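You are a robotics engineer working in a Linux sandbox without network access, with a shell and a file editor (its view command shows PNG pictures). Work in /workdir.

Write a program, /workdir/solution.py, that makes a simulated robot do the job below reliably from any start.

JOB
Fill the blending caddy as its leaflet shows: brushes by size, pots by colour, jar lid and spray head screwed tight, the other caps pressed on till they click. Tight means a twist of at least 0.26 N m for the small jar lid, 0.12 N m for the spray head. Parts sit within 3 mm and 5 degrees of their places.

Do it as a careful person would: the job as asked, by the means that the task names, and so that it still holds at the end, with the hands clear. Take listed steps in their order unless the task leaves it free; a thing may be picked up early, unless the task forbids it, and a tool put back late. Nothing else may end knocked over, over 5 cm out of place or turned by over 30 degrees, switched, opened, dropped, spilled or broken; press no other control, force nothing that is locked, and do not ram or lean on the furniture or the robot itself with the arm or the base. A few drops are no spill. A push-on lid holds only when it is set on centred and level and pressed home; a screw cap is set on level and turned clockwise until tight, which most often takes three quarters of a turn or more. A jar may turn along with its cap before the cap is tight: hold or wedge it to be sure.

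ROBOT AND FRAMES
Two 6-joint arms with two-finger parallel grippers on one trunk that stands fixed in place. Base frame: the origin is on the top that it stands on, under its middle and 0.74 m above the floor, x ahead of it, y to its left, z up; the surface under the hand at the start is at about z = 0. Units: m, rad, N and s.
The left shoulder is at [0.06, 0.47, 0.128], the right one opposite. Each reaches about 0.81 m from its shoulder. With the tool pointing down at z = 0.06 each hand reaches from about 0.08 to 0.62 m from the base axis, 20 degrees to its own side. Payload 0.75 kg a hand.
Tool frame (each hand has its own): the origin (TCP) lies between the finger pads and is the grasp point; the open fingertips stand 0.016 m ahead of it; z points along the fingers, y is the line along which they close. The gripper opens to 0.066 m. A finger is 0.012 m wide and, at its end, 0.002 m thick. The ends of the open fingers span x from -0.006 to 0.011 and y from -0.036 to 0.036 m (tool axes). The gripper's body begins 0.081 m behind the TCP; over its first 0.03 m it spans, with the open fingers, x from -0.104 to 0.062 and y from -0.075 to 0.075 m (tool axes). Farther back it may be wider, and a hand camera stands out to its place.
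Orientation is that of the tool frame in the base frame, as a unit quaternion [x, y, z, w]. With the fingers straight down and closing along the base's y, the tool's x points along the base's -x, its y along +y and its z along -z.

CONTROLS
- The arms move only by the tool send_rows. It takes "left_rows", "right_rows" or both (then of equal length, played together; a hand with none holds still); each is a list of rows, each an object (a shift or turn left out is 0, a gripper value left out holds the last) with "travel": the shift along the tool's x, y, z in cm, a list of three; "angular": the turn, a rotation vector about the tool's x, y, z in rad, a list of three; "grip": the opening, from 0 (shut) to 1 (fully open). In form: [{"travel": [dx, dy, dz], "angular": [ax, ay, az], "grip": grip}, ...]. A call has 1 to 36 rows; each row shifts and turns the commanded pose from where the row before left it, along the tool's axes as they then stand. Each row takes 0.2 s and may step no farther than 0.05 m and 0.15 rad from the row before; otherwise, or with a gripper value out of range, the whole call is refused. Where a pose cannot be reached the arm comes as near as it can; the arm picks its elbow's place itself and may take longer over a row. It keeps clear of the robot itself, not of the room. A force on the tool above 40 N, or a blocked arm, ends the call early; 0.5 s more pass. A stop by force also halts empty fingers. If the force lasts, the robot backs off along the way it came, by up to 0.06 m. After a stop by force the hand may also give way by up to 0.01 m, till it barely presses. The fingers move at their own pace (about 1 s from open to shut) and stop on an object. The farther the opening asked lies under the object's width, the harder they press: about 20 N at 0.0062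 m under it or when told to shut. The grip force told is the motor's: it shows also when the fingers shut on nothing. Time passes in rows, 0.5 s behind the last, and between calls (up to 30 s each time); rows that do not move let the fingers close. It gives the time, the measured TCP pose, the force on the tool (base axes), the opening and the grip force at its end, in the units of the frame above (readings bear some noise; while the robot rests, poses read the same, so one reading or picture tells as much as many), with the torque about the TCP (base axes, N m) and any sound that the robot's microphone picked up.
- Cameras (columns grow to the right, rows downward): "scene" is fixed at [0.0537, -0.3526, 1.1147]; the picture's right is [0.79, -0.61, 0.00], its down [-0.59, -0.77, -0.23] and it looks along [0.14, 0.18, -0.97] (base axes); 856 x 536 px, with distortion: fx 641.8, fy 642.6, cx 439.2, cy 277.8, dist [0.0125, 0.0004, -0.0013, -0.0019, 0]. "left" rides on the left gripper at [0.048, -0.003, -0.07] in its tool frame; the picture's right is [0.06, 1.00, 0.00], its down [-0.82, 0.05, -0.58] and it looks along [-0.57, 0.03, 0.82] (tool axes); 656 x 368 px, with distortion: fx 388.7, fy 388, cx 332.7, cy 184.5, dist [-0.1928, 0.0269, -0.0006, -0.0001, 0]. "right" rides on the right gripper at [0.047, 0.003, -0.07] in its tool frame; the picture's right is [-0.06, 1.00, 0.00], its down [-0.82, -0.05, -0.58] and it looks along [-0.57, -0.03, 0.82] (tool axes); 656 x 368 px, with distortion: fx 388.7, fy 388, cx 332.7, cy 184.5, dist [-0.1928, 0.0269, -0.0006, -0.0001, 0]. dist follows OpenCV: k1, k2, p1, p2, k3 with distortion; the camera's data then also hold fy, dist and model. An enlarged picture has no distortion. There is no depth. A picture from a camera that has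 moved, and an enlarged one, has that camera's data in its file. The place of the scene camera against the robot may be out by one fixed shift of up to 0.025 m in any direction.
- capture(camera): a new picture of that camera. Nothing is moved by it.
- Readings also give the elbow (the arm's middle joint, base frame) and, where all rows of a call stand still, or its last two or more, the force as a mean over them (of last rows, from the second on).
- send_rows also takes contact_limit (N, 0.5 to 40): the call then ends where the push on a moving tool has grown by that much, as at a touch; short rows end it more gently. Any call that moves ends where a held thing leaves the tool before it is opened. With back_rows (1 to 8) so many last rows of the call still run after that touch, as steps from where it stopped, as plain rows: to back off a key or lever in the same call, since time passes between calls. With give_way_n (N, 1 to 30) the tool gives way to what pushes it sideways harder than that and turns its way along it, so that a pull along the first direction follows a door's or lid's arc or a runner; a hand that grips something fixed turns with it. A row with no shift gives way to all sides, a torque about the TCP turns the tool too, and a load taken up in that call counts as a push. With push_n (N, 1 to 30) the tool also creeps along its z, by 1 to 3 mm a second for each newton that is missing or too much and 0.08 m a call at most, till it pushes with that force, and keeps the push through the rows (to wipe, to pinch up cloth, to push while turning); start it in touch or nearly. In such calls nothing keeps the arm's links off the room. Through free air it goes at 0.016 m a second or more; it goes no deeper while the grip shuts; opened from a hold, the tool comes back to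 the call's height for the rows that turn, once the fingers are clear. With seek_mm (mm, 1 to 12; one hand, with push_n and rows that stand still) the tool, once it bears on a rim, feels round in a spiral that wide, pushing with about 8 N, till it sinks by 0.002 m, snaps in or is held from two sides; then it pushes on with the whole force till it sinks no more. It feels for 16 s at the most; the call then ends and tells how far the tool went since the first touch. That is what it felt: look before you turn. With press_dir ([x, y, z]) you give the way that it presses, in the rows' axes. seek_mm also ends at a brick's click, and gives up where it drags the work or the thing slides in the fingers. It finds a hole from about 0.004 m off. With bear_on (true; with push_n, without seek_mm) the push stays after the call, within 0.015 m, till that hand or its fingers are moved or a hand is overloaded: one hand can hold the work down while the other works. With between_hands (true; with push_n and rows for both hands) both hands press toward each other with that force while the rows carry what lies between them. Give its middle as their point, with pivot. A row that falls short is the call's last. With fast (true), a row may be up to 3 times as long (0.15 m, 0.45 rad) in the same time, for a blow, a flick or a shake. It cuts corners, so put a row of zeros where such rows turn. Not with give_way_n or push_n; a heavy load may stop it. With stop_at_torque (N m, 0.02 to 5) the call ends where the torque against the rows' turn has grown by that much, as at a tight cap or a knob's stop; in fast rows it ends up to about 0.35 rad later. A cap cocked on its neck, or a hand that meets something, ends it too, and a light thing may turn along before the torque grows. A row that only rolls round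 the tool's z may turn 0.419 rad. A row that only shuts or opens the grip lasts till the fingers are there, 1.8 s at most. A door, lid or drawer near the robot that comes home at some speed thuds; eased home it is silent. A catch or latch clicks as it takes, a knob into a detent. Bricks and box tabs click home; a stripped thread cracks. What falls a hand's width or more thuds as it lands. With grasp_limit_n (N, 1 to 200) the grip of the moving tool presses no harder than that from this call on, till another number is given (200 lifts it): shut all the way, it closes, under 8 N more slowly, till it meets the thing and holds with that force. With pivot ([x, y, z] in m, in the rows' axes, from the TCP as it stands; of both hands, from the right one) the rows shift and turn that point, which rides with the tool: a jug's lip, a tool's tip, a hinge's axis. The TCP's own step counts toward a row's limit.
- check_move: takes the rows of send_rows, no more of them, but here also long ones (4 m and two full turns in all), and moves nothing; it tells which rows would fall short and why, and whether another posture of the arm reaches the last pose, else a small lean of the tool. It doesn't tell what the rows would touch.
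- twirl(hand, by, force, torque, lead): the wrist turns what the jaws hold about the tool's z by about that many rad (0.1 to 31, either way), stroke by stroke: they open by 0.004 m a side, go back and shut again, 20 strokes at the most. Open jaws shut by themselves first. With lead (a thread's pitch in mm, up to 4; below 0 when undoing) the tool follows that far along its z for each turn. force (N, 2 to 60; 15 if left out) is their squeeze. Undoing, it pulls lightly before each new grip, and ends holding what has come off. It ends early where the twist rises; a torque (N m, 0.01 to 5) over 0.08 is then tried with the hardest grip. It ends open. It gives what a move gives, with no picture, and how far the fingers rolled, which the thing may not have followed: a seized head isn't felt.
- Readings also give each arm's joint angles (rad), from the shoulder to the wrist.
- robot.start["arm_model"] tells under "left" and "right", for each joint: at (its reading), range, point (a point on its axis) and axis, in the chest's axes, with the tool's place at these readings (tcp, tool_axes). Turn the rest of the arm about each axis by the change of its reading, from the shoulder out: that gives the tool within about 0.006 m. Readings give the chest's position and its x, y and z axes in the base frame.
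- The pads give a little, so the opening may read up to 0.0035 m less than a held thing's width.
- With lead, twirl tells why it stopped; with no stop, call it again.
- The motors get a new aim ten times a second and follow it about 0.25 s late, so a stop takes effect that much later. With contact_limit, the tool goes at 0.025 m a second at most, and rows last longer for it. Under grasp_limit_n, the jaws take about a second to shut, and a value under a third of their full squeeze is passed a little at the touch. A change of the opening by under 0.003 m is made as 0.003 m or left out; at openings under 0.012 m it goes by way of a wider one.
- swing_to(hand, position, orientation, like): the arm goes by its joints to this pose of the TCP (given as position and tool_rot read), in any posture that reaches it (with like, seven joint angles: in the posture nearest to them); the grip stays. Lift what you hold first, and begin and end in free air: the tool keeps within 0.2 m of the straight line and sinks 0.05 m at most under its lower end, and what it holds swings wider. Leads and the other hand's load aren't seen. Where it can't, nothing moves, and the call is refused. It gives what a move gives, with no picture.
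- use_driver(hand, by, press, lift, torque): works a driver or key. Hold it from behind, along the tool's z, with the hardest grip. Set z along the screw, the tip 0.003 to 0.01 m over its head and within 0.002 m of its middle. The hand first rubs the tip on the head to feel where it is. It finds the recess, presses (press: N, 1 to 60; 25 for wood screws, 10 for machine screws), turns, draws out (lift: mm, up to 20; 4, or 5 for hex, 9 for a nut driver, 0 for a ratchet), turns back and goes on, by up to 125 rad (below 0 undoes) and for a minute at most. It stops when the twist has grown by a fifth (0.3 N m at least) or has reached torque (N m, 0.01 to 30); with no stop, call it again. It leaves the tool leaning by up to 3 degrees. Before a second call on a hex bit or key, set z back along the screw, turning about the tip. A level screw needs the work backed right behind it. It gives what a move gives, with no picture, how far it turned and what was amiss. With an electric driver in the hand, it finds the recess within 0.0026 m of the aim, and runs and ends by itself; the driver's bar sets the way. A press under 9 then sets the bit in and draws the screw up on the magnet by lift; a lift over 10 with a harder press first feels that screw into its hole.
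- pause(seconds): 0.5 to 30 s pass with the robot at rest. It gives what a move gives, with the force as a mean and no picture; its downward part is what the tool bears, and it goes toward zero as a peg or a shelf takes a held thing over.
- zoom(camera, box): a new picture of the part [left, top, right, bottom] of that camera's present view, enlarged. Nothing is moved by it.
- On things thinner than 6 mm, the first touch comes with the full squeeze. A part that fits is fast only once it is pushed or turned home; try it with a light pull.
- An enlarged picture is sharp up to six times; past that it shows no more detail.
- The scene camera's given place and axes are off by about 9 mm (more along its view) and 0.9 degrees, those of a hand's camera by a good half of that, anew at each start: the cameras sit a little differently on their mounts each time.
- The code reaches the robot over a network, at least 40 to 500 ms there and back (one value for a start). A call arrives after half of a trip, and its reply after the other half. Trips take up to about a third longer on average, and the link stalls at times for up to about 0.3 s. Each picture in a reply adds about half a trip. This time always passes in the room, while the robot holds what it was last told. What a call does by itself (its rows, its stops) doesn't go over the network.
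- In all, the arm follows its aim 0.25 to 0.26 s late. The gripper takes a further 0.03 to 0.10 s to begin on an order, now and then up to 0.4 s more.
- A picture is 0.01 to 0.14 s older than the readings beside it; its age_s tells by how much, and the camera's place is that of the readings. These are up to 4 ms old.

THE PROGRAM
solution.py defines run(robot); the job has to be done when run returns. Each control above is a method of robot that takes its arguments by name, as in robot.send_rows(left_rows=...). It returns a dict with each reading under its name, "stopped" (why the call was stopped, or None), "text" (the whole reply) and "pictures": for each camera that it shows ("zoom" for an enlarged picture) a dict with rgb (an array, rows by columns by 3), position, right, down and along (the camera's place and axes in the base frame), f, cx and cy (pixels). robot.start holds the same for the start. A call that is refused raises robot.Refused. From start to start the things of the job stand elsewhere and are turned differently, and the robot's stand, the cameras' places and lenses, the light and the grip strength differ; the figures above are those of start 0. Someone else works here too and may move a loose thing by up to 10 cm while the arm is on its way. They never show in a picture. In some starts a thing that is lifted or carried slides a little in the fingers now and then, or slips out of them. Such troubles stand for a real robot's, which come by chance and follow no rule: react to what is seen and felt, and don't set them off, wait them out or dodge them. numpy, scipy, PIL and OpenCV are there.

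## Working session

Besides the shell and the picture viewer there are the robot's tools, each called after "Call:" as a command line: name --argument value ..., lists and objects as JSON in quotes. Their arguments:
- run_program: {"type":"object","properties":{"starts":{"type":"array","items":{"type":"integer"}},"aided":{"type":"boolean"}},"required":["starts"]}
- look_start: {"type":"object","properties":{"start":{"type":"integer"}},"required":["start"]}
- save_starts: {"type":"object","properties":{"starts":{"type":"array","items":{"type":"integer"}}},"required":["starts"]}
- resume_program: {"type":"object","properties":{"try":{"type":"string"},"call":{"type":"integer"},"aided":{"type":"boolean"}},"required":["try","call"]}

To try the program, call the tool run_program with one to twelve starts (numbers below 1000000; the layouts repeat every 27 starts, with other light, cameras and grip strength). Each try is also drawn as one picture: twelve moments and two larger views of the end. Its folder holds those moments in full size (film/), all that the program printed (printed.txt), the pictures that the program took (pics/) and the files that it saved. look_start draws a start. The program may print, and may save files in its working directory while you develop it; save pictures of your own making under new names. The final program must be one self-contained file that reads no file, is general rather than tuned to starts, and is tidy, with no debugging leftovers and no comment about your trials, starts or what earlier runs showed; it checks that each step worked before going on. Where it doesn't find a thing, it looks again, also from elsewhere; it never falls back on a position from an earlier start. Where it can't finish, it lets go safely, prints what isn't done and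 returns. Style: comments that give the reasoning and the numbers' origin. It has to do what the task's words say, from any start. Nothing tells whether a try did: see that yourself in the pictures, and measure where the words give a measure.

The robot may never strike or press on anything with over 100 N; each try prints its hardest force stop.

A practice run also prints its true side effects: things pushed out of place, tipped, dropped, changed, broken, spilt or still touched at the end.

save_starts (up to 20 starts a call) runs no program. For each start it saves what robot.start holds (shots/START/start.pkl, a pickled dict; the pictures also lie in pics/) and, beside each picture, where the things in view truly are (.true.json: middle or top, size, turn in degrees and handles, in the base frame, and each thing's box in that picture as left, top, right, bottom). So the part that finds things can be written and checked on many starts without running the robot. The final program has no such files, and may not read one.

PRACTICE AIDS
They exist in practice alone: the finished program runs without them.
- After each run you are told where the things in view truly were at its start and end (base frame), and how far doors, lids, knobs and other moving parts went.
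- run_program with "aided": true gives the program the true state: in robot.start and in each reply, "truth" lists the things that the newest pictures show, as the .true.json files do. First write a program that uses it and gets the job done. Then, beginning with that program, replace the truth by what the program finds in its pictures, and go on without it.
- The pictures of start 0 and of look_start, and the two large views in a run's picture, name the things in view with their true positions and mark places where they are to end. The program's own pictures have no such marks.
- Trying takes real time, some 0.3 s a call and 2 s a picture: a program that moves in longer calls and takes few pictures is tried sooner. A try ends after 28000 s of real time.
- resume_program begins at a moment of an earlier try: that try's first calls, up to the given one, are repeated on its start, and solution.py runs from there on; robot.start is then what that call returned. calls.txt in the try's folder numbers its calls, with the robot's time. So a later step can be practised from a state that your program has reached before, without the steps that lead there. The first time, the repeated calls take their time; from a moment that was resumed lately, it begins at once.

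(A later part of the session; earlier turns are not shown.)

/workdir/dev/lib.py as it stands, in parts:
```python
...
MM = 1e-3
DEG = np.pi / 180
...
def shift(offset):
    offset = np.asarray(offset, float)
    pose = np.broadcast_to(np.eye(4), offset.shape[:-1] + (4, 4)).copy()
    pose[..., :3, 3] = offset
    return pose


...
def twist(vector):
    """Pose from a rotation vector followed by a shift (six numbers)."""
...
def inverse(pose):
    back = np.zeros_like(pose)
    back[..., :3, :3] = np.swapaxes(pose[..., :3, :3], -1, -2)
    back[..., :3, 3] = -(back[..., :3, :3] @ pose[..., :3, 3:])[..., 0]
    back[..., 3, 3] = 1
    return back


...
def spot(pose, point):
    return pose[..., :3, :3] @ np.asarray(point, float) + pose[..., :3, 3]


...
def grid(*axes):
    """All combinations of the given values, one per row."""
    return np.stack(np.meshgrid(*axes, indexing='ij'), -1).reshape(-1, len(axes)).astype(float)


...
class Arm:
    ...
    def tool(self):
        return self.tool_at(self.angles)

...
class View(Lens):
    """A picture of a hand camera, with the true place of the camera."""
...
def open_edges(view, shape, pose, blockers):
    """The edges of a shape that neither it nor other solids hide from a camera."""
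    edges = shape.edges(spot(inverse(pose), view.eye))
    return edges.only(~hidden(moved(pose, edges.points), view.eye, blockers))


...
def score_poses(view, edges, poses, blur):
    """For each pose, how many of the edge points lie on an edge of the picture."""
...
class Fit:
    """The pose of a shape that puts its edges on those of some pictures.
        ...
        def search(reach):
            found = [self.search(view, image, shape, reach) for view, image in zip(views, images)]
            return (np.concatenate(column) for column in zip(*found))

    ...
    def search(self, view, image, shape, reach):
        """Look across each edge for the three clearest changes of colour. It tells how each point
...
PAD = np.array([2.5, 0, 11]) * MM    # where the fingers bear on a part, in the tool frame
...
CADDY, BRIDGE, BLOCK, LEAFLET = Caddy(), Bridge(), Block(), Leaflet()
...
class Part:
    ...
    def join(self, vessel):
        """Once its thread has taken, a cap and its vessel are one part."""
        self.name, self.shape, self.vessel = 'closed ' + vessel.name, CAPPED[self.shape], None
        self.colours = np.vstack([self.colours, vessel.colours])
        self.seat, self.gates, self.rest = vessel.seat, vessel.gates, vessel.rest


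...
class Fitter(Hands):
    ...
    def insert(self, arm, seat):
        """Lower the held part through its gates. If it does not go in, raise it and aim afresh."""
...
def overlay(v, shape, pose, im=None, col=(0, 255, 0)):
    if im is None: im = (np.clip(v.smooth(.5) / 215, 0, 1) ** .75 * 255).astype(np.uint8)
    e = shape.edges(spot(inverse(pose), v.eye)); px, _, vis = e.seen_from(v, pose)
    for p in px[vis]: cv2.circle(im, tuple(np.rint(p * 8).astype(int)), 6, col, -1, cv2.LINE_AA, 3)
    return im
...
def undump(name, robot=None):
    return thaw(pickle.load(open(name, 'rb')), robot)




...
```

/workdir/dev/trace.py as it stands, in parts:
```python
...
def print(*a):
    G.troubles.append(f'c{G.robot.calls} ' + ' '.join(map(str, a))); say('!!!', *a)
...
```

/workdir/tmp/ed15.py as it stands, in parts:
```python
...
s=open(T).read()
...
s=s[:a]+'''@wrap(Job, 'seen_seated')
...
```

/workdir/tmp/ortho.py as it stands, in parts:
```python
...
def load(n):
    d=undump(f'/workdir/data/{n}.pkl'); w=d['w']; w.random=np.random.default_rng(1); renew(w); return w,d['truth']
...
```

```bash
cd /workdir; cat src/65_relief.py src/70_cell.py
```

```text
class Relief:
    """What some pictures agree on, level by level over a piece of the table.

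    Redrawn on the level that it lies on, an edge falls at the same place in all pictures, and on
    any other level it is smeared out. So a shape is where its edges meet edges on their own levels.
    """

    STEP, LEVEL, MARGIN = 2.5 * MM, 6 * MM, 72    # the margin, in cells, holds half the caddy
    DIRECTIONS = 8
    ONE = 4000    # pictures are kept as whole numbers, to save memory

    def __init__(self, views, low, high):
        self.views, self.plan = views, Plan(low, high, self.STEP)
        self.levels, self.sheets = {}, []
        for view in views:
            # Out to 50 degrees from plumb, in cells fine enough for the dip tube.
            reach = 1.2 * view.eye[2]
            fine = Plan(view.eye[:2] - reach, view.eye[:2] + reach, self.STEP / 2)
            image, seen = fine.redraw(view, 0)
            cosine, sine, seen = edge_directions(image, seen, 0.6)
            weight = np.maximum(1 - (length(fine.cells - view.eye[:2]) / reach) ** 2, 0) * 0.3 / view.eye[2]
            sheet = cv2.GaussianBlur((np.dstack([cosine, sine, seen]) * weight[..., None]).astype(np.float32), (0, 0), 1)
            j, i, columns, rows = cv2.boundingRect(np.uint8(sheet[..., 2] > 0))
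            if rows:
                self.sheets.append((view.eye, fine.cells[i, j].copy(), np.int16(sheet[i:i + rows, j:j + columns] * self.ONE)))

    def fused(self, height):
        """The edge directions that the pictures agree on at a height."""
        total = np.zeros(self.plan.shape + (3,), np.float32)
        for eye, low, sheet in self.sheets:
            # From one level to another, a picture only grows or shrinks about the camera's foot.
            scale = eye[2] / (eye[2] - height)
            corner = (eye[:2] + scale * (self.plan.low - eye[:2]) - low) / (self.STEP / 2)
            warp = np.c_[np.eye(2) * scale * 2, corner[::-1]]
            total += cv2.warpAffine(sheet, warp, self.plan.shape[::-1], flags=cv2.INTER_LINEAR | cv2.WARP_INVERSE_MAP)
        return total[..., :2] / (total[..., 2:] + 0.3 * self.ONE)

    def level(self, index):
        """For each direction, how much of an edge runs that way in each cell, in hundredths."""
        if index not in self.levels:
            angles = 2 * np.pi * np.arange(self.DIRECTIONS) / self.DIRECTIONS
            ways = -np.stack([np.cos(angles), np.sin(angles)]).astype(np.float32)
            layers = np.moveaxis(np.int16(np.rint(self.fused(index * self.LEVEL) @ ways * 100)), 2, 0)
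            self.levels[index] = np.pad(layers, [(0, 0), (self.MARGIN,) * 2, (self.MARGIN,) * 2])
        return self.levels[index]

    def votes(self, shape, attitude, window):
        """For each cell of a window (first column and row, and how many), how well the edges of a
        shape match if it is there."""
        edges = shape.edges(spot(inverse(attitude), Z))
        points, along = moved(attitude, edges.points), edges.along @ attitude[:3, :3].T
        level = np.flatnonzero(abs(along[:, 2]) < 0.6)
        level = level[np.linspace(0, len(level) - 1, min(len(level), 70)).astype(int)]
        cells = np.rint(points[level] / [self.STEP, self.STEP, self.LEVEL]).astype(int)
        cells[:, :2] += np.array(window[1::-1]) + self.MARGIN
        ways = np.rint(heading(along[level]) / np.pi * self.DIRECTIONS).astype(int) % self.DIRECTIONS
        total = np.zeros(window[:1:-1], np.int16)
        for (i, j, index), way in zip(cells, ways):
            total += self.level(index)[way, i:i + total.shape[0], j:j + total.shape[1]]
        return total / np.float32(100 * len(level))

    def guesses(self, shape, attitudes, allowed, count):
        """The best matching poses of a shape in the allowed cells, with their votes."""
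        if not allowed.any():
            return []
        j, i, columns, rows = window = cv2.boundingRect(np.uint8(allowed))
        best, which = np.zeros((rows, columns), np.float32), np.zeros((rows, columns), int)
        for index, attitude in enumerate(attitudes):
            votes = self.votes(shape, attitude, window)
            which[votes > best] = index
            best = np.maximum(best, votes)
        best *= allowed[i:i + rows, j:j + columns] & (best == cv2.dilate(best, np.ones((9, 9), np.uint8)))
        return [(best[a, b], shift([*self.plan.cells[i + a, j + b], 0]) @ attitudes[which[a, b]])
                for a, b in zip(*np.unravel_index(np.argsort(-best, None)[:count], best.shape)) if best[a, b] > 0]

    def beside(self, solids, height, margin=3 * MM):
        """The cells that lie outside some solids at a height."""
        cells = np.dstack([self.plan.cells, np.full(self.plan.shape, height)])
        return np.all([solid.distance(cells) > margin for solid in solids], 0)

    def wall(self, beyond):
        """The y of the wall's foot: the clearest long edge beyond some y, or that y if there is none."""
        ahead = self.level(0)[0, self.MARGIN:-self.MARGIN, self.MARGIN:-self.MARGIN].mean(0)
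        ys = self.plan.cells[0, :, 1]
        return ys[np.argmax(ahead * (ys < beyond))] if np.any(ahead[ys < beyond] > 14) else beyond

    def clutter(self, known):
        """Points on the outlines of low things other than the known ones. Stains are shorter than 20 mm."""
        edges = np.max([length(self.fused(index * self.LEVEL)) for index in range(3)], 0) > 0.3
        edges &= self.beside(known, 5 * MM, 12 * MM)
        _, labels, boxes, _ = cv2.connectedComponentsWithStats(np.uint8(edges))
        return self.plan.cells[edges & (boxes[:, 2:4].max(1) * self.STEP > 0.019)[labels]]


def corners_of(shape, pose):
    return moved(pose, np.vstack([solid.corners for solid in shape.bulk]))


def best_views(views, shape, pose, count):
    """The pictures that show the most of a shape, and from nearest."""
    corners = corners_of(shape, pose)
    shown = np.array([np.mean(view.shows(view.pixels(corners)[0])) for view in views])
    worth = shown ** 2 / length(np.array([view.eye for view in views]) - corners.mean(0))
    return [views[index] for index in np.argsort(-worth)[:count] if shown[index] > 0.4]


def resting_freedom(shape, pose):
    """The frame and the spread for fitting a thing that rests on something."""
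    tilt = 0.002 if pose[2, 2] > 0.99 else 0.02
    return shift(spot(pose, (shape.bottom + shape.top) / 2 * Z)), [tilt, tilt, 1.5 * MM / shape.reach, 3 * MM, 3 * MM, 1.2 * MM]


def patch_colours(views, patch, poses, blockers):
    """For each pose, the colours that pictures show on a patch, and how well they show it."""
    points, facing = moved(poses, patch[0]), patch[1] @ np.swapaxes(poses[..., :3, :3], -1, -2)
    colours, shown = [], []
    for view in views:
        pixels = view.pixels(points)[0]
        colours.append(np.log(sample(view.rgb, pixels) / view.arm.white + 0.03))
        shown.append((view.shows(pixels) & ~hidden(points, view.eye, blockers))
                     * np.clip(np.sum(unit(view.eye - points) * facing, -1) / 0.3 - 0.4, 0, 1))
    return np.concatenate(colours, -2), np.concatenate(shown, -1)


def likeness(views, part, poses, blockers=(), unseen=0.5):
    """From 1 down to 0, how well the colours suit a part at each pose; unseen is what a patch
    counts that no picture shows. Hue varies far less than brightness."""
    total = 1
    for patch, colour in zip(part.shape.patches, part.colours):
        colours, shown = patch_colours(views, patch, poses, blockers)
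        off = colours - colour
        suits = 1 / (1 + (off.mean(-1) / 0.6) ** 2 + (off.std(-1) / (0.06 + 0.25 * colour.std())) ** 2)
        total = total * (np.sum(suits * shown, -1) + 2 * unseen) / (np.sum(shown, -1) + 2)
    return total


def merit_of(fit, views, part, unseen=0.5):
    """The share of a part's edges that are there, times the likeness of its colours. It is 0.3 to
    0.9 for the part itself, and as a rule under 0.25 for anything but another of the parts."""
    return fit.share * likeness(views, part, fit.pose, fit.blockers, unseen) ** (1 / len(part.colours))


def match(views, part, pose, blockers):
    """Fit a part near a pose. It gives the merit and the pose; the merit is None if no picture shows the place."""
    near = best_views(views, part.shape, pose, 12)
    if not near:
        return None, pose
    frame, spread = resting_freedom(part.shape, pose)
    fit = Fit(near[:4], part.shape, pose, spread, (7, 4, 3, 2), blockers, frame)
    return merit_of(fit, near, part), fit.pose


def likeliest(views, part, guesses):
    """The three poses for a part that votes and colours speak most for."""
    shape, ranked = part.shape, []
    for votes, pose in guesses:
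        near = best_views(views, shape, pose, 12)
        if near:
            suits = likeness(near, part, pose @ shape.doubles)
            ranked.append((votes * suits.max(), pose @ shape.doubles[suits.argmax()]))
    return [pose for _, pose in sorted(ranked, key=lambda one: -one[0])[:3]]


def overlap(solids, others):
    """Whether the middle of one of some solids lies in one of the others, or the other way round."""
    return any(a.distance(b.pose[:3, 3]) < 0 or b.distance(a.pose[:3, 3]) < 0 for a in solids for b in others)


def find_leaflet(views, low, high):
    """The pose of a leaflet that faces the robot, with its middle between two y. None if not seen."""
    foot = grid([0.53], np.linspace(low - 0.2, high + 0.2, 15), [0])
    sheet, views = Leaflet(-np.sign(low)), [view for view in views if view.shows(view.pixels(foot)[0]).any()]
    if not views:
        return None
    poses = shift(grid(np.arange(0.44, 0.6, 4 * MM), np.arange(low, high, 4 * MM), [4 * MM])) @ turn(1, LEAFLET.LEAN)
    pose = poses[sum(score_poses(view, sheet.outline, poses, 2) for view in views).argmax()]
    fit = Fit(views, sheet, pose, [0.004, 0.01, 0.01, 4 * MM, 4 * MM, 2 * MM], (7, 4, 3, 2))
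    return fit.pose if fit.share > 0.45 and fit.count > 25 else None


# ------------------------------------------------------------------------------------------------
# The workplace: both arms, what is known about the table, and ways to look at it
# ------------------------------------------------------------------------------------------------

DOWN = turn(1, np.pi)    # fingers down, closing along y, the camera on the side of the shoulder


class Workplace:
    def __init__(self, robot):
        self.robot = robot
        self.left, self.right = self.arms = Arm(robot, 'left'), Arm(robot, 'right')
        self.caddy = None
        self.jostled = False    # whether the caddy may have been moved since it was last seen
        self.wall = -0.615      # y of the wall on the right, at its nearest until it has been seen
        # The two leaflets, as near as they may stand until they have been seen.
        self.leaflets = list(shift([[0.46, -0.26, 0], [0.46, -0.6, 0], [0.52, 0.46, 0]]) @ turn(1, LEAFLET.LEAN))
        self.parts = leaflet_parts()
        self.block = Part('block', BLOCK)
        self.stocked = False    # whether the arms are calibrated and the things on the table found
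        self.clutter = None     # points on whatever else lies on the table
        self.views = []         # the survey pictures
        self.sightings = []
        self.random = np.random.default_rng(0)

    def other(self, arm):
        return self.left if arm is self.right else self.right

    def furniture(self):
        """The fixed things in the arms' way. The towel rail belongs to the wall; the rest to the robot."""
        world = np.eye(4)
        solids = [box(world, [-1, -1.5, -1], [1.5, self.wall, 1]), box(world, [0.7, -1.5, -1], [1.5, 1.5, 1]),
                  rod([0.005, self.wall + 0.07, 0.366], [-0.5, self.wall + 0.07, 0.366], 0.01),
                  rod([0, 0, 0], [0, 0, 0.06], 0.05), rod([0, 0, 0.03], [-0.15, 0, 0.55], 0.025),
                  rod([-0.11, 0, 0.56], [-0.11, 0, 0.78], 0.09)]
        for arm in self.arms:
            solids += [box(arm.shoulder, [-0.2, -0.11, -0.128], [0, 0.11, -0.06]),
                       Solid(arm.shoulder @ shift(-0.094 * Z), [0.104, 0.104, 0.034], True),
                       Solid(arm.shoulder, [0.07, 0.07, 0.05], True)]
        return solids + [solid.at(pose) for pose in self.leaflets for solid in LEAFLET.bulk]

    def things(self, *without):
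        """The caddy and the parts that stand or lie somewhere."""
        solids = [solid.at(self.caddy) for solid in CADDY.bulk] if CADDY not in without else []
        return solids + [solid for part in (self.block, *self.parts.values()) if part not in without for solid in part.solids()]

    def obstacles(self, arm, *without):
        solids = self.furniture() + arm_solids(self.other(arm))
        if not self.stocked:
            # Until the parts are found, the whole table counts as covered up to the tallest of them.
            return solids + [box(np.eye(4), [-0.1, -0.8, 0], [0.7, 0.8, 0.115])]
        return solids + self.things(*without)

    def laden_space(self, part, hold, grasp, pose):
        """The room for an arm with a part in its hand. What is open at the top has to stay upright."""
        cargo = np.vstack([solid.at(grasp).balls() for solid in part.shape.bulk])
        upright = part.shape in (*VESSELS, BRIDGE) and pose[2, 2] > 0.9
        return Space(hold.arm, self.obstacles(hold.arm, part), hold.width, cargo, grasp[:3, 2] if upright else None)

    def space(self, arm, opening=0):
        """The room for an arm as it is, or with its fingers opened farther."""
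        if arm.held is None:
            return Space(arm, self.obstacles(arm), max(arm.opening, opening))
        return self.laden_space(arm.held, arm.hold, arm.grasp, arm.tool @ arm.grasp)

    def move_caddy(self, pose):
        for part in self.parts.values():
            if part.seated and part.pose is not None:
                part.pose = pose @ inverse(self.caddy) @ part.pose
        self.caddy = pose

    @contextlib.contextmanager
    def imagined(self, poses=(), parked=None):
        """For planning: some parts elsewhere, or an arm out of the way."""
        poses = dict(poses)
        before = {part: part.pose for part in poses}, parked and parked.readings
        for part, pose in poses.items():
            part.pose = pose
        if parked:
            parked.readings = self.parking(parked) - parked.offsets
        try:
            yield
        finally:
            for part, pose in before[0].items():
                part.pose = pose
            if parked:
                parked.readings = before[1]

    def go(self, arm, angles, opening=None):
        """Take an arm through free air to a posture."""
        margin = 0.012 if self.stocked else 0.025
        arm.follow(*self.space(arm, opening or 0).route(arm.angles, angles, margin), opening=opening)

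    def parking(self, arm):
        """Out of the other arm's way, in front of its own shoulder."""
        return arm.angles_for(shift([0.34, 0.48 if arm is self.left else -0.46, 0.34]) @ DOWN)

    def park(self, arm):
        if span(arm.angles, self.parking(arm)) > 0.05:
            self.go(arm, self.parking(arm))

    def picture(self, arm):
        return View(self.robot.capture(camera=arm.name)['pictures'][arm.name], arm)

    def viewpoints(self, arm, targets, distances, tilts):
        """Random free postures that aim the arm's camera at one of some points, from within a range
        of distances and of tilts from plumb (deg)."""
        distance, tilt, side, roll = self.random.uniform([distances[0], tilts[0], 0, 0],
                                                         [distances[1], tilts[1], 360, 360], (4000, 4)).T
        cameras = (shift(self.random.choice(targets, len(side))) @ turn(2, side * DEG) @ turn(1, np.pi - tilt * DEG)
                   @ turn(2, roll * DEG) @ shift(-distance[:, None] * Z))
        angles = arm.angles_for(cameras @ inverse(arm.mount))
        with self.imagined(parked=self.other(arm)):
            free = self.space(arm, FULL_OPENING).room(angles) > 0.028
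        return angles[free & (arm.ease(angles) > 0.3) & (cameras[:, 0, 3] > 0)]

    def tour(self, arm, postures):
        """Pictures from these postures, the nearest first. Open fingers hide the least."""
        postures = list(postures)
        if postures:
            self.park(self.other(arm))
        while postures:
            try:
                self.go(arm, postures.pop(np.argmin(span(np.array(postures), arm.angles))), FULL_OPENING)
            except Trouble as trouble:
                print(f'A picture is left out: {trouble}.')
            else:
                yield self.picture(arm)

    def outlooks(self, targets, distances, tilts):
        """Viewpoints of both arms: whose they are, the postures, the rays from the targets to the
        camera, and which targets are in its picture."""
        found = []
        for arm in self.arms:
            postures = self.viewpoints(arm, targets, distances, tilts)
            cameras, arm.lens.pose = arm.tool_at(postures) @ arm.mount, np.eye(4)
            found.append((np.full(len(postures), arm), postures, cameras[:, None, :3, 3] - targets,
                          arm.lens.shows(arm.lens.pixels(moved(inverse(cameras), targets))[0])))
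        return (np.concatenate(column) for column in zip(*found))

    def visit(self, arms, postures):
        views = [view for arm in self.arms for view in self.tour(arm, postures[arms == arm])]
        if not views:
            raise Trouble('no camera gets a view')
        return views

    def look_over(self, places, count, distances):
        """Pictures that together show these places as often and as closely as so many can."""
        arms, postures, rays, shown = self.outlooks(places, distances, (0, 45))
        worth = shown * np.minimum(distances[0] * rays[..., 2] / length(rays) ** 2, 0.8)
        need, chosen = np.ones(len(places)), []
        for _ in range(min(count, len(postures))):
            chosen.append(np.argmax(worth @ need))
            need *= 1 - 0.8 * worth[chosen[-1]]
            worth[span(postures, postures[chosen[-1]]) < 0.06] = 0
        return self.visit(arms[chosen], postures[chosen])

    def look_round(self, parts, count):
        """Pictures that show some standing parts clearly, from sides as unlike each other as can be."""
        points = np.vstack([moved(part.pose, np.outer([0.3, 0.65, 1], part.shape.top * Z)) for part in parts])
        arms, postures, rays, shown = self.outlooks(points, (0.2, 0.32), (30, 70))
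        shown &= ~hidden(points, points + rays, self.things(*parts))
        worth, sides, chosen = shown / np.sqrt(length(rays)), unit(rays[..., :2]), []
        for _ in range(min(count, len(postures))):
            chosen.append(worth.sum(1).argmax())
            worth *= 1 - 0.9 * shown[chosen[-1]] * np.sum(sides * sides[chosen[-1]], -1) ** 2
        return self.visit(arms[chosen], postures[chosen])

    def survey(self):
        """Pictures of the whole table from above, leaving out where the arms and the leaflet stand."""
        places = grid(*(np.arange(low + 0.04, high, 0.04) for low, high in zip(*TABLE)), [0])
        x, y, _ = places.T
        return self.look_over(places[((x > 0.16) | (abs(y) < 0.36)) & ((x < 0.56) | (y > -0.3))], 24, (0.3, 0.42))

    def calibrate(self):
        """Look at the caddy from many postures of each arm, and work out how the readings are off."""
        self.views = self.survey()
        for arm in self.arms:
            arm.white = table_colour([view for view in self.views if view.arm is arm])
        guesses = sorted(((*search_caddy(view), view) for view in self.views), key=lambda guess: -guess[0])
        for _, self.caddy, view in guesses:
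            if self.note(view, 0.036):
                break
        else:
            raise Trouble('the caddy is not in sight')
        others = [other for other in self.views if other is not view]
        for arm, count in ((self.right, 11), (self.left, 7)):
            pool = self.viewpoints(arm, self.caddy[None, :3, 3], (0.21, 0.3), (0, 48))
            # Postures as unlike each other as can be.
            chosen = [pool[np.argmin(span(pool, arm.angles))]]
            while len(chosen) < count:
                apart = length((pool[:, None] - np.array(chosen)) * [2, 1.5, 1.5, 1, 1.5, 0.5]).min(1)
                chosen.append(pool[apart.argmax()])
            for view in self.tour(arm, chosen):
                self.views.append(view)
                self.note(view, 0.144 if sum(one.arm is arm for one in self.sightings) < 3 else 0.048)
        for view in others:
            view.place()
            self.note(view, 0.024)
        for view in self.views:
            view.place()

    def note(self, view, slack):
        """Add a picture to the calibration if it shows the caddy, with the camera's aim off by up to slack."""
        fit = sight_caddy(view, self.caddy, slack)
        if fit is not None:
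            self.sightings.append(Sighting(view, fit))
            self.caddy = adjust(self.arms, self.sightings, self.caddy)
        return fit is not None

    def identify(self, relief, parts, bar=0.25):
        """Give some parts the poses at which they match best; no two share a place. It tells which were found."""
        caddy, others = CADDY.bulk[0].at(self.caddy), self.furniture() + self.things(CADDY, *parts)
        off_caddy = relief.beside([caddy], 5 * MM)
        floors = [(0, off_caddy & relief.beside(others, 5 * MM), 16),
                  (CADDY.TOP, ~off_caddy & relief.beside(others, CADDY.TOP + 5 * MM), 4)]
        guesses = {shape: [guess for height, allowed, count in floors
                           for attitudes in [shape.attitudes] + (shape.falls if self.stocked else [])
                           for guess in relief.guesses(shape, shift(height * Z) @ attitudes, allowed, count)]
                   for shape in {part.shape for part in parts}}
        candidates, found = [], []
        for part in parts:
            poses = likeliest(relief.views, part, guesses[part.shape])
            if part.shape is SPRAY_HEAD and self.block.pose is not None:
                poses.append(self.block.pose @ shift(BLOCK.top * Z))
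            if part.pose is not None:
                poses.append(part.pose)
            candidates += [(*match(relief.views, part, pose, self.things(*parts)), part) for pose in poses]
        for merit, pose, part in sorted(candidates, key=lambda one: -(one[0] or 0)):
            if (merit or 0) > bar and part not in found:
                solids = [solid.at(pose) for solid in part.shape.bulk]
                if not any(overlap(solids, other.solids()) for other in found):
                    part.pose, part.lost = pose, False
                    found.append(part)
        return found

    def take_stock(self):
        """Find the leaflets and all parts in the survey pictures."""
        right, left = find_leaflet(self.views, -0.6, -0.27), find_leaflet(self.views, 0.43, 0.6)
        # The left one is out of the survey's sight if it stands farther left than 0.57 m.
        self.leaflets = (self.leaflets[:2] if right is None else [right]) + [
            shift([0.52, 0.57, 0]) @ turn(1, LEAFLET.LEAN) if left is None else left]
        relief, nearest, self.wall = Relief(self.views, *TABLE), self.wall, TABLE[0][1]
        self.identify(relief, [self.block])
        found = self.identify(relief, list(self.parts.values()))
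        # The brushes' rack stands by the wall, the last one's middle at least 0.035 m from it.
        self.wall = relief.wall(min([nearest] + [spot(part.pose, 0.11 * Z)[1] - 0.035 for part in self.parts.values()
                                                 if isinstance(part.shape, Brush) and not part.lost]))
        self.clutter = relief.clutter(self.things())
        self.stocked = True
        self.find_mouth(found)

    def review(self, views, low, high, bar):
        """Find the lost parts on a piece of the table. The others there are checked first: they may
        have been moved too, and must not be mistaken for the lost ones."""
        loose = [part for part in self.parts.values() if not part.seated]
        for part in loose:
            if not part.lost and np.all((part.pose[:2, 3] > low) & (part.pose[:2, 3] < high)):
                merit, _ = match(views, part, part.pose, self.things(part))
                part.lost = merit is not None and merit < 0.25
        self.find_mouth(self.identify(Relief(views, low, high), [part for part in loose if part.lost], bar))

    def search(self, part):
        """Look for a part round where it was last, and then all over the table."""
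        if part.pose is not None:
            centre = spot(part.pose, part.shape.top / 2 * Z) * [1, 1, 0]
            views = self.look_over(centre + grid(*[np.linspace(-0.11, 0.11, 7)] * 2, [0]), 8, (0.25, 0.38))
            self.review(views, centre[:2] - 0.16, centre[:2] + 0.16, 0.3)
        if part.lost:
            self.review(self.survey(), *TABLE, 0.25)
        if part.lost:
            raise Trouble(f'the {part.name} is nowhere to be seen')

    def fit_caddy(self, views, pose):
        """The caddy near a pose, with what stands in it."""
        carry = pose @ inverse(self.caddy)
        blockers = [solid.at(carry) if part.seated else solid for part in self.parts.values() for solid in part.solids()]
        return Fit(views, CADDY, pose, [1e-4, 1e-4, 0.02, 3 * MM, 3 * MM, 0.4 * MM], (10, 6, 4, 3, 2), blockers)

    def find_caddy(self):
        """Look whether the caddy is still where it was, and else within 0.15 m and 40 degrees of that."""
        centre = self.caddy[:3, 3] * [1, 1, 0]
        views = self.look_over(centre + grid(*[np.linspace(-0.15, 0.15, 7)] * 2, [0]), 5, (0.28, 0.4))
        fits = [self.fit_caddy(views, self.caddy)]
        if fits[0].share < 0.6:
            relief = Relief(views, centre[:2] - 0.33, centre[:2] + 0.33)
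            attitudes = turn(2, heading(self.caddy[:3, 0]) + np.arange(-40, 41, 1.5) * DEG)
            guesses = relief.guesses(CADDY, attitudes, length(relief.plan.cells - centre[:2]) < 0.15, 3)
            fits += [self.fit_caddy(views, pose) for _, pose in guesses]
        best = max(fits, key=lambda fit: fit.share)
        if best.share < 0.35:
            raise Trouble('the caddy is not in sight')
        self.move_caddy(best.pose)
        self.jostled = False

    def find_mouth(self, found):
        """The overcap looks the same both ways round from the side; seen along it, its mouth is dark."""
        part = self.parts['overcap']
        if part not in found:
            return
        middle = spot(part.pose, part.shape.top / 2 * Z)[None]
        arms, postures, rays, _ = self.outlooks(middle, (0.15, 0.3), (25, 55))
        rays = rays[:, 0]
        clear = ~hidden(middle + 0.01 * circle(4)[:, None], middle + rays, self.things(part)).any(0)
        best = np.argsort(-abs(unit(rays) @ part.pose[:3, 2]) - clear)[:1]
        poses = part.pose @ part.shape.doubles
        with contextlib.suppress(Trouble):
            part.pose = poses[likeness(self.visit(arms[best], postures[best]), part, poses).argmax()]
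```

```bash
cd /workdir; cat dev/harness.py; ls runs/053_start40/w*.pkl | head -4; ls runs/053_start40/pics | grep -E '^12[0-9]'; cat tmp/dry.py | head -40
```

```text
# ---- development harness (not part of the final program) ----
import pickle, time, traceback, os, zlib
np.set_printoptions(precision=4, suppress=True, linewidth=180)


class Spy:
    def __init__(self, robot, calls=0):
        self.robot, self.calls, self.start, self.Refused = robot, calls, robot.start, robot.Refused
        self.t0, self.spent, self.now, self.last, self.pics = time.time(), 0, 0, robot.start, 0

    def __getattr__(self, name):
        def call(**kw):
            self.calls += 1
            t = time.time()
            r = getattr(self.robot, name)(**kw)
            self.spent += time.time() - t
            self.now = r.get('time', self.now); self.last = r
            self.pics += name in ('capture', 'zoom')
            return r
        return call

    def stamp(self):
        return f'[c{self.calls} p{self.pics} sim {self.now:.0f} real {time.time() - self.t0:.0f} wait {self.spent:.0f}]'


SHAPES = {**BRUSHES, 'cjar': CAPPED[JAR_LID], 'cbottle': CAPPED[SPRAY_HEAD]}
LOGN = [0]; FITS = []
def overlay(v, shape, pose, im=None, col=(0, 255, 0)):
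    if im is None: im = (np.clip(v.smooth(.5) / 215, 0, 1) ** .75 * 255).astype(np.uint8)
    e = shape.edges(spot(inverse(pose), v.eye)); px, _, vis = e.seen_from(v, pose)
    for p in px[vis]: cv2.circle(im, tuple(np.rint(p * 8).astype(int)), 6, col, -1, cv2.LINE_AA, 3)
    return im
_fit_init = Fit.__init__
def _fit(self, views, *a, **k):
    _fit_init(self, views, *a, **k); self.views = views
Fit.__init__ = _fit


def freeze(o, memo=None):
    """Plain-data copy of the program's objects."""
    memo = {} if memo is None else memo
    if id(o) in memo: return memo[id(o)][0]
    if isinstance(o, Spy): return {'__class': 'robot'}
    if type(o).__module__ == Spy.__module__:
        for k, v in list(globals().items()) + [(('SHAPES', k), v) for k, v in globals().get('SHAPES', {}).items()]:
            if v is o: return {'__class': 'global', 'name': k}
        d = {'__class': type(o).__name__}; memo[id(o)] = d, o
        for k, v in vars(o).items():
            if k == 'fingers': continue
            d[k] = {'__class': 'png', 'data': cv2.imencode('.png', v)[1].tobytes()} if k == 'rgb' else freeze(v, memo)
        return d
    if isinstance(o, dict): return {k: freeze(v, memo) for k, v in o.items()}
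    if isinstance(o, (list, tuple)): return type(o)(freeze(v, memo) for v in o)
    return o


def thaw(d, robot=None, memo=None, top=True):
    memo = {} if memo is None else memo
    def go(d):
        if id(d) in memo: return memo[id(d)]
        if isinstance(d, dict) and '__class' in d:
            c = d['__class']
            if c == 'robot': return robot
            if c == 'png': return cv2.imdecode(np.frombuffer(d['data'], np.uint8), 1)
            if c == 'global': return SHAPES[d['name'][1]] if isinstance(d['name'], tuple) else globals()[d['name']]
            o = object.__new__(globals()[c if c not in ('Workplace', 'Hands') else 'Job']); memo[id(d)] = o
            for k, v in d.items():
                if k not in ('__class', 'eye'): setattr(o, k, go(v))
            return o
        if isinstance(d, dict): return {k: go(v) for k, v in d.items()}
        if isinstance(d, (list, tuple)): return type(d)(go(v) for v in d)
        return d
    o = go(d)
    for v in memo.values():
        if isinstance(v, View):
            pose = v.pose
            if not getattr(v, 'keep', False): v.place()
    return o


def dump(name, o):
    pickle.dump(freeze(o), open(name, 'wb'))


def undump(name, robot=None):
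    return thaw(pickle.load(open(name, 'rb')), robot)




def view_from(path, arm, opening=.066):
    import json
    j = json.load(open(path[:-4] + '.json')); j['rgb'] = cv2.imread(path)[:, :, ::-1]
    keep = arm.readings, arm.opening
    arm.readings = solve_angles(inverse(arm.shoulder) @ stated_camera(j) @ inverse(arm.stated_mount)); arm.opening = opening
    v = View(j, arm); arm.readings, arm.opening = keep
    return v


def renew(w):
    """Bring a survey-time state of an older build up to date."""
    w.leaflets = list(shift([[0.46, -0.26, 0], [0.46, -0.6, 0], [0.52, 0.46, 0]]) @ turn(1, LEAFLET.LEAN))
    w.parts, w.block, w.stocked, w.random = leaflet_parts(), Part('block', BLOCK), False, np.random.default_rng(1)
    w.clutter = None
    for a in w.arms: a.heard, a.first_grasp, a.origin, a.hold = '', None, None, None
runs/053_start40/w114.pkl
runs/053_start40/w1174.pkl
runs/053_start40/w141.pkl
runs/053_start40/w1617.pkl
1202_right.json
1202_right.png
1204_right.json
1204_right.png
1206_right.json
1206_right.png
1209_right.json
1209_right.png
1211_right.json
1211_right.png
1213_right.json
1213_right.png
1215_right.json
1215_right.png
1217_right.json
1217_right.png
1219_right.json
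1219_right.png
1221_right.json
1221_right.png
1223_right.json
1223_right.png
1225_right.json
1225_right.png
1228_right.json
1228_right.png
1230_right.json
1230_right.png
1238_right.json
1238_right.png
127_right.json
127_right.png
from ortho import *
import lib
class Fake:
    class Refused(Exception): pass
STATE={}
def put(arm,angles):
    r=angles-arm.offsets
    for _ in range(3): r=r+angles-arm.true_angles(r)
    arm.readings=r; arm.goal=angles
def follow(self,*legs,speed=1.,opening=None,load=None,free=True):
    STATE['t']+=.2*sum(len(self.timed(l,speed)) for l in legs)+.7; put(self,legs[-1][-1])
    if opening is not None: self.opening=opening
def guide(self,pose,touching=False,load=None):
    a=self.angles_for(pose)
    if np.isnan(a).any(): raise Trouble('end of reach')
    put(self,a); return 0
def grip(self,o): self.opening=o if o else self.hold.width-.001
Arm.follow,Arm.guide,Arm.grip,Arm.take_hold=follow,guide,grip,lambda s:None
def roll(self,a): self.readings=self.readings+a*np.eye(6)[5]; return 0
Arm.roll=roll
def lean(h): return np.degrees(np.arctan2(-h.pose[2,0],-h.pose[2,2]))
class Dry(Job):
    def picture(self,arm): return None
    def sight_part(self,v,part): return part.pose
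    def sight_held(self,arm,v): return 1
    def find_caddy(self): self.jostled=False
    def fit_caddy(self,v,p): return type('F',(),dict(count=0,share=0))
    def sight_caddy(self,arm,v): return self.caddy
    def seen_seated(self,views,part,bar): return True
    def calibrate(self): pass
    def take_stock(self): pass
    def sight_foot(self,h,v,p): return p
    def search(self,part): part.lost=False
    def descend(self,arm,tool,touch,passed=-np.inf):
        h=max(passed-.001,0); arm.guide(shift(h*Z)@tool); return h
    def press(self,arm,tool): arm.held.snaps=False
    def twist_tight(self,arm,helper):
        helper.hold=Hold(helper,None,arm.held.shape.foot,FULL_OPENING); self.centre_on_foot(helper,arm.tool@arm.grasp); self.back_off(helper); return 1
    def join_vessel(self,arm):
        cap,vessel=arm.held,self.parts[arm.held.vessel]; lower=shift(-CAPPED[cap.shape].height*Z)
```

```bash
cd /workdir; cat > tmp/kv.py <<'E'
import sys, os, glob, json, pickle, re
sys.path.insert(0,'/workdir/dev')
from lib import *
class Fake:
    class Refused(Exception): pass
class Run:
    def __init__(s, run):
        s.dir = f'/workdir/runs/{run}'
        s.ws = sorted(int(re.findall(r'w(\d+)\.pkl', p)[0]) for p in glob.glob(s.dir + '/w*.pkl'))
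        s.kept = pickle.load(open(s.dir + '/kept.pkl', 'rb'))
        pics = sorted((p for p in glob.glob(s.dir + '/pics/*.png') if 'scene' not in p), key=lambda p: int(os.path.basename(p).split('_')[0]))
        for k, p in zip(s.kept[::-1], pics[::-1]): k['path'] = p
        s.by = {k['call']: k for k in s.kept}
    def world(s, call):
        return undump(f'{s.dir}/w{max([s.ws[0]] + [c for c in s.ws if c <= call])}.pkl', Fake)
    def view(s, call, w):
        k = s.by[call]; arm = w.left if k['arm'] == 'left' else w.right
        j = json.load(open(k['path'][:-4] + '.json')); j['rgb'] = cv2.imread(k['path'])[:, :, ::-1]
        arm.readings, arm.opening = k['readings'], k['opening']
        v = View(j, arm); v.call = call
        return v, arm, k
def save_im(name, ims, cols=2):
    ims = list(ims); ims += [0 * ims[0]] * (-len(ims) % cols)
    cv2.imwrite(name, np.vstack([np.hstack(ims[i:i + cols]) for i in range(0, len(ims), cols)])[:, :, ::-1])
def mm(v): return '(' + ' '.join(f'{x * 1e3:.1f}' for x in np.ravel(v)) + ')'
def dg(v): return '(' + ' '.join(f'{x / DEG:.1f}' for x in np.ravel(v)) + ')'
E
cat > tmp/a1.py <<'E'
from kv import *
r=Run('053_start40'); w=r.world(124); v,arm,k=r.view(124,w)
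shape=BRIDGE; pose=v.tool@k['first']; frame=v.tool@shift(PAD)
slides, swings = np.arange(-9, 10, 1.5) * MM, np.arange(-24, 25, 2) * 1.8 * DEG
offs=grid([0], swings, [0], slides, [0], slides)
poses = frame @ twist(offs) @ inverse(frame) @ pose
sc=score_poses(v, open_edges(v, shape, pose, ()), poses, 3)
spread=np.r_[np.minimum([0.015, 0.025, 0.015], MM / shape.reach), MM, 0.4 * MM, MM]
ims=[overlay(v,shape,pose)]
for i in np.argsort(-sc)[:8]:
    f=Fit([v],shape,poses[i],2*spread,(6,4,3,2),frame=frame); print(dg(offs[i,:3]),mm(offs[i,3:]),sc[i].round(1),f.count.round(),len(f.hits))
    if len(ims)<2: ims.append(overlay(v,shape,f.pose))
for sw in (-23,23):
    m=abs(offs[:,1]/DEG-sw)<2; i=np.flatnonzero(m)[sc[m].argmax()]
    f=Fit([v],shape,poses[i],2*spread,(6,4,3,2),frame=frame); print(dg(offs[i,:3]),mm(offs[i,3:]),sc[i].round(1),f.count.round(),len(f.hits))
    ims.append(overlay(v,shape,f.pose))
print(mm(spot(pose,.005*Z)), mm(frame[:3,3]), frame[:3,:3])
save_im('/workdir/tmp/m.png',ims)
E
cd tmp; OMP_NUM_THREADS=1 python3 a1.py
```

```text
(0.0 43.2 0.0) (-9.0 0.0 -9.0) 113.2 53.0 197
(0.0 43.2 0.0) (-7.5 0.0 -9.0) 111.8 48.0 192
(0.0 43.2 0.0) (-9.0 0.0 -7.5) 109.6 44.0 196
(0.0 39.6 0.0) (-6.0 0.0 -4.5) 108.2 43.0 188
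(0.0 39.6 0.0) (-7.5 0.0 -3.0) 108.1 43.0 188
(0.0 36.0 0.0) (3.0 0.0 1.5) 107.1 46.0 185
(0.0 39.6 0.0) (-4.5 0.0 -6.0) 106.6 39.0 186
(0.0 36.0 0.0) (4.5 0.0 0.0) 106.6 51.0 182
(0.0 -21.6 0.0) (1.5 0.0 -1.5) 83.2 82.0 88
(0.0 21.6 0.0) (-1.5 0.0 9.0) 89.6 70.0 185
(366.9 -226.6 128.1) (366.9 -225.8 131.4) [[-0.0394  0.9991 -0.0153]
 [ 0.9682  0.0419  0.2468]
 [ 0.2472 -0.0051 -0.969 ]]
```

View /workdir/tmp/m.png

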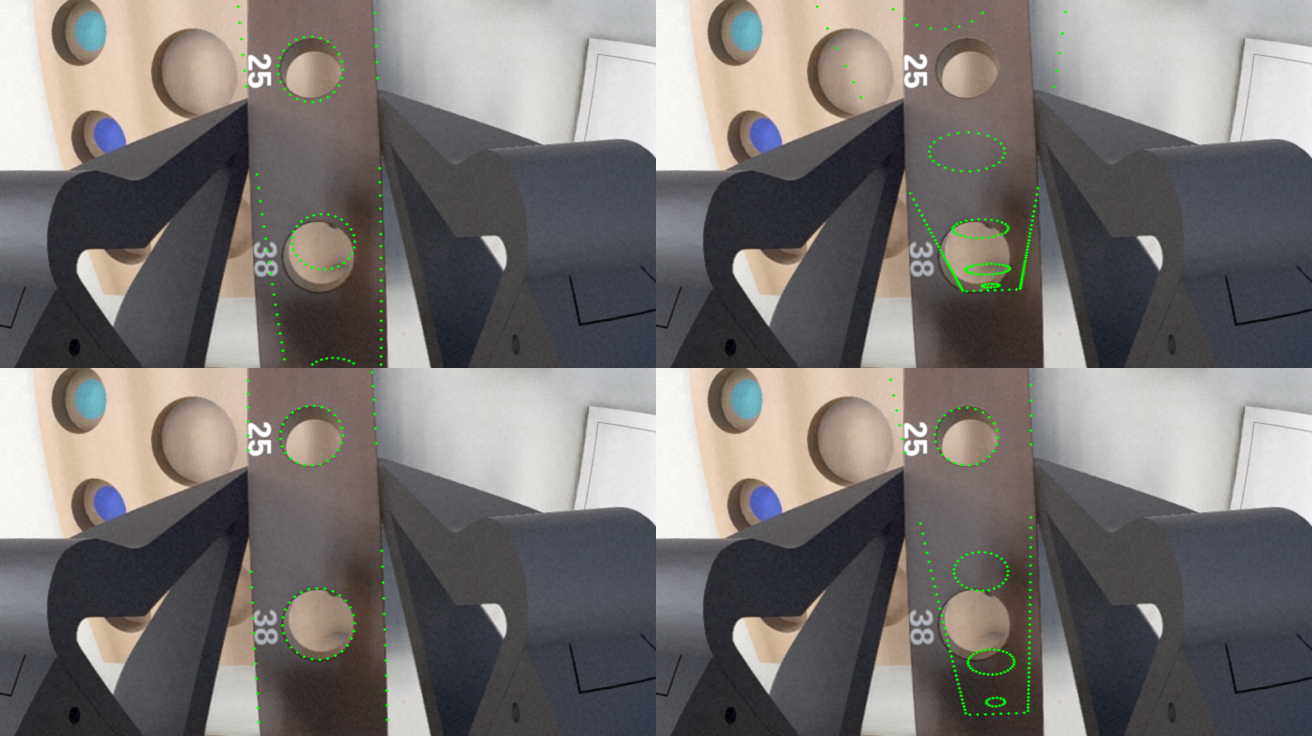

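```bash
cd /workdir; cat > tmp/st.py <<'E'
import re,glob,sys,collections,numpy as np
S=collections.defaultdict(list)
for p in sorted(sum((glob.glob(f'/workdir/runs/{r}_*/log.txt') for r in sys.argv[1:]),[])):
    part=None; fin=False; run=p.split('/')[-2]
    for l in open(p):
        c=l.split()[0] if l.split() else ''
        if 'final look' in l: fin=True
        if 'to do' in l: fin=False
        m=re.search(r' take (.*?) (left|right) ',l)
        if m: part=m[1]
        key=lambda n: n.split()[-1] if n.split()[-1] in('pot','lid') and 'jar' not in n else n
        m=re.search(r'sight \d+/\d+ merit ([\d.]+)',l)
        if m: S['part',key(part)].append((float(m[1]),run,c))
        m=re.search(r'in hand (\d+)/(\d+)',l)
        if m and part: S['held',key(part)].append((int(m[1])/max(int(m[2]),1),run,c))
        m=re.search(r'seated (.*?) \d+/\d+ merit ([\d.]+)',l)
        if m: S['final' if fin else 'seated',key(m[1])].append((float(m[2]),run,c))
for k in sorted(S):
    v=sorted(S[k]); a=np.array([x[0] for x in v]); print(k[0],k[1],len(v),'med %.2f'%np.median(a),' '.join(f'{x[0]:.2f}' for x in v[:5]),v[0][1][:3]+v[0][1][9:],v[0][2])
E
python3 tmp/st.py 051 052 053
```

```text
final black brush 22 med 0.34 0.03 0.23 0.26 0.29 0.30 05340 c5668
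final blue brush 22 med 0.45 0.13 0.34 0.38 0.39 0.41 05336 c1640
final bottle 1 med 0.65 0.65 05328 c2111
final bridge 22 med 0.65 0.16 0.46 0.48 0.53 0.55 05340 c5668
final closed bottle 21 med 0.53 0.41 0.42 0.44 0.47 0.48 05343 c1330
final closed jar 21 med 0.46 0.31 0.40 0.41 0.43 0.44 05353 c1280
final cup 22 med 0.53 0.38 0.41 0.42 0.46 0.48 05219 c1510
final green brush 22 med 0.41 0.33 0.35 0.37 0.38 0.38 05219 c1510
final jar 1 med 0.36 0.36 05347 c1262
final jar lid 1 med 0.41 0.41 05347 c1262
final lid 88 med 0.75 0.42 0.48 0.52 0.53 0.53 05353 c1280
final overcap 22 med 0.59 0.48 0.49 0.51 0.52 0.54 05219 c1510
final pot 88 med 0.59 0.13 0.15 0.29 0.31 0.31 05219 c1510
final red brush 22 med 0.41 0.10 0.29 0.30 0.34 0.35 05340 c5668
final spray head 1 med 0.14 0.14 05328 c2111
final white brush 22 med 0.52 0.07 0.42 0.42 0.45 0.45 05340 c5668
held black brush 28 med 0.80 0.34 0.41 0.43 0.51 0.56 05350 c1517
held blue brush 52 med 0.95 0.42 0.57 0.67 0.69 0.75 05353 c328
held bottle 25 med 0.74 0.63 0.63 0.65 0.67 0.67 05217 c823
held bridge 38 med 0.82 0.31 0.31 0.37 0.38 0.39 05221 c212
held cup 30 med 0.86 0.61 0.64 0.67 0.70 0.73 05219 c776
held green brush 37 med 0.81 0.30 0.55 0.59 0.60 0.65 05224 c1578
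held jar 23 med 0.56 0.22 0.31 0.36 0.40 0.45 05353 c542
held jar lid 65 med 0.95 0.70 0.70 0.71 0.74 0.74 05333 c788
held lid 86 med 0.98 0.66 0.68 0.69 0.74 0.75 05343 c1255
held overcap 75 med 0.93 0.79 0.79 0.85 0.85 0.86 05217 c104
held pot 78 med 0.79 0.45 0.49 0.50 0.52 0.52 05336 c1468
held red brush 40 med 0.89 0.43 0.77 0.80 0.80 0.81 05215 c1460
held spray head 70 med 0.71 0.36 0.44 0.45 0.46 0.54 05354 c770
held white brush 30 med 0.76 0.46 0.67 0.67 0.69 0.70 05353 c405
part black brush 50 med 0.53 0.32 0.33 0.34 0.34 0.35 05219 c248
part blue brush 58 med 0.72 0.27 0.27 0.47 0.47 0.49 05336 c348
part bottle 24 med 0.67 0.57 0.60 0.61 0.62 0.64 05333 c94
part bridge 28 med 0.61 0.41 0.42 0.42 0.43 0.45 05221 c438
part cup 30 med 0.62 0.44 0.46 0.48 0.50 0.51 05219 c766
part green brush 72 med 0.62 0.11 0.17 0.18 0.22 0.35 05221 c2478
part jar 25 med 0.41 0.33 0.34 0.34 0.34 0.35 05353 c486
part jar lid 28 med 0.61 0.34 0.36 0.39 0.42 0.42 05221 c1283
part lid 83 med 0.76 0.33 0.41 0.45 0.46 0.47 05343 c1220
part overcap 45 med 0.73 0.58 0.59 0.61 0.63 0.65 05336 c1334
part pot 83 med 0.53 0.35 0.38 0.39 0.39 0.39 05339 c947
part red brush 50 med 0.67 0.40 0.42 0.44 0.47 0.55 05221 c751
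part spray head 37 med 0.62 0.25 0.29 0.44 0.45 0.46 05328 c828
part white brush 56 med 0.74 0.28 0.30 0.39 0.46 0.49 05225 c1250
seated black brush 46 med 0.28 0.20 0.21 0.23 0.24 0.24 05350 c1524
seated blue brush 44 med 0.42 0.06 0.29 0.31 0.34 0.34 05219 c1673
seated bottle 20 med 0.69 0.60 0.62 0.62 0.63 0.65 05224 c767
seated bridge 22 med 0.64 0.21 0.55 0.57 0.61 0.61 05340 c141
seated closed bottle 18 med 0.61 0.53 0.59 0.59 0.59 0.59 05354 c992
seated closed jar 18 med 0.65 0.47 0.55 0.55 0.56 0.57 05339 c728
seated cup 20 med 0.73 0.45 0.47 0.53 0.55 0.59 05353 c483
seated green brush 60 med 0.42 0.21 0.24 0.29 0.32 0.33 05221 c2104
seated jar 20 med 0.47 0.35 0.38 0.39 0.41 0.42 05221 c1225
seated lid 76 med 0.69 0.33 0.39 0.46 0.47 0.48 05328 c2025
seated overcap 18 med 0.66 0.43 0.58 0.60 0.61 0.63 05336 c1371
seated pot 76 med 0.55 0.31 0.33 0.37 0.39 0.40 05336 c1487
seated red brush 41 med 0.40 0.24 0.26 0.28 0.29 0.32 05214 c302
seated white brush 47 med 0.54 0.21 0.32 0.34 0.42 0.45 05340 c4807
```

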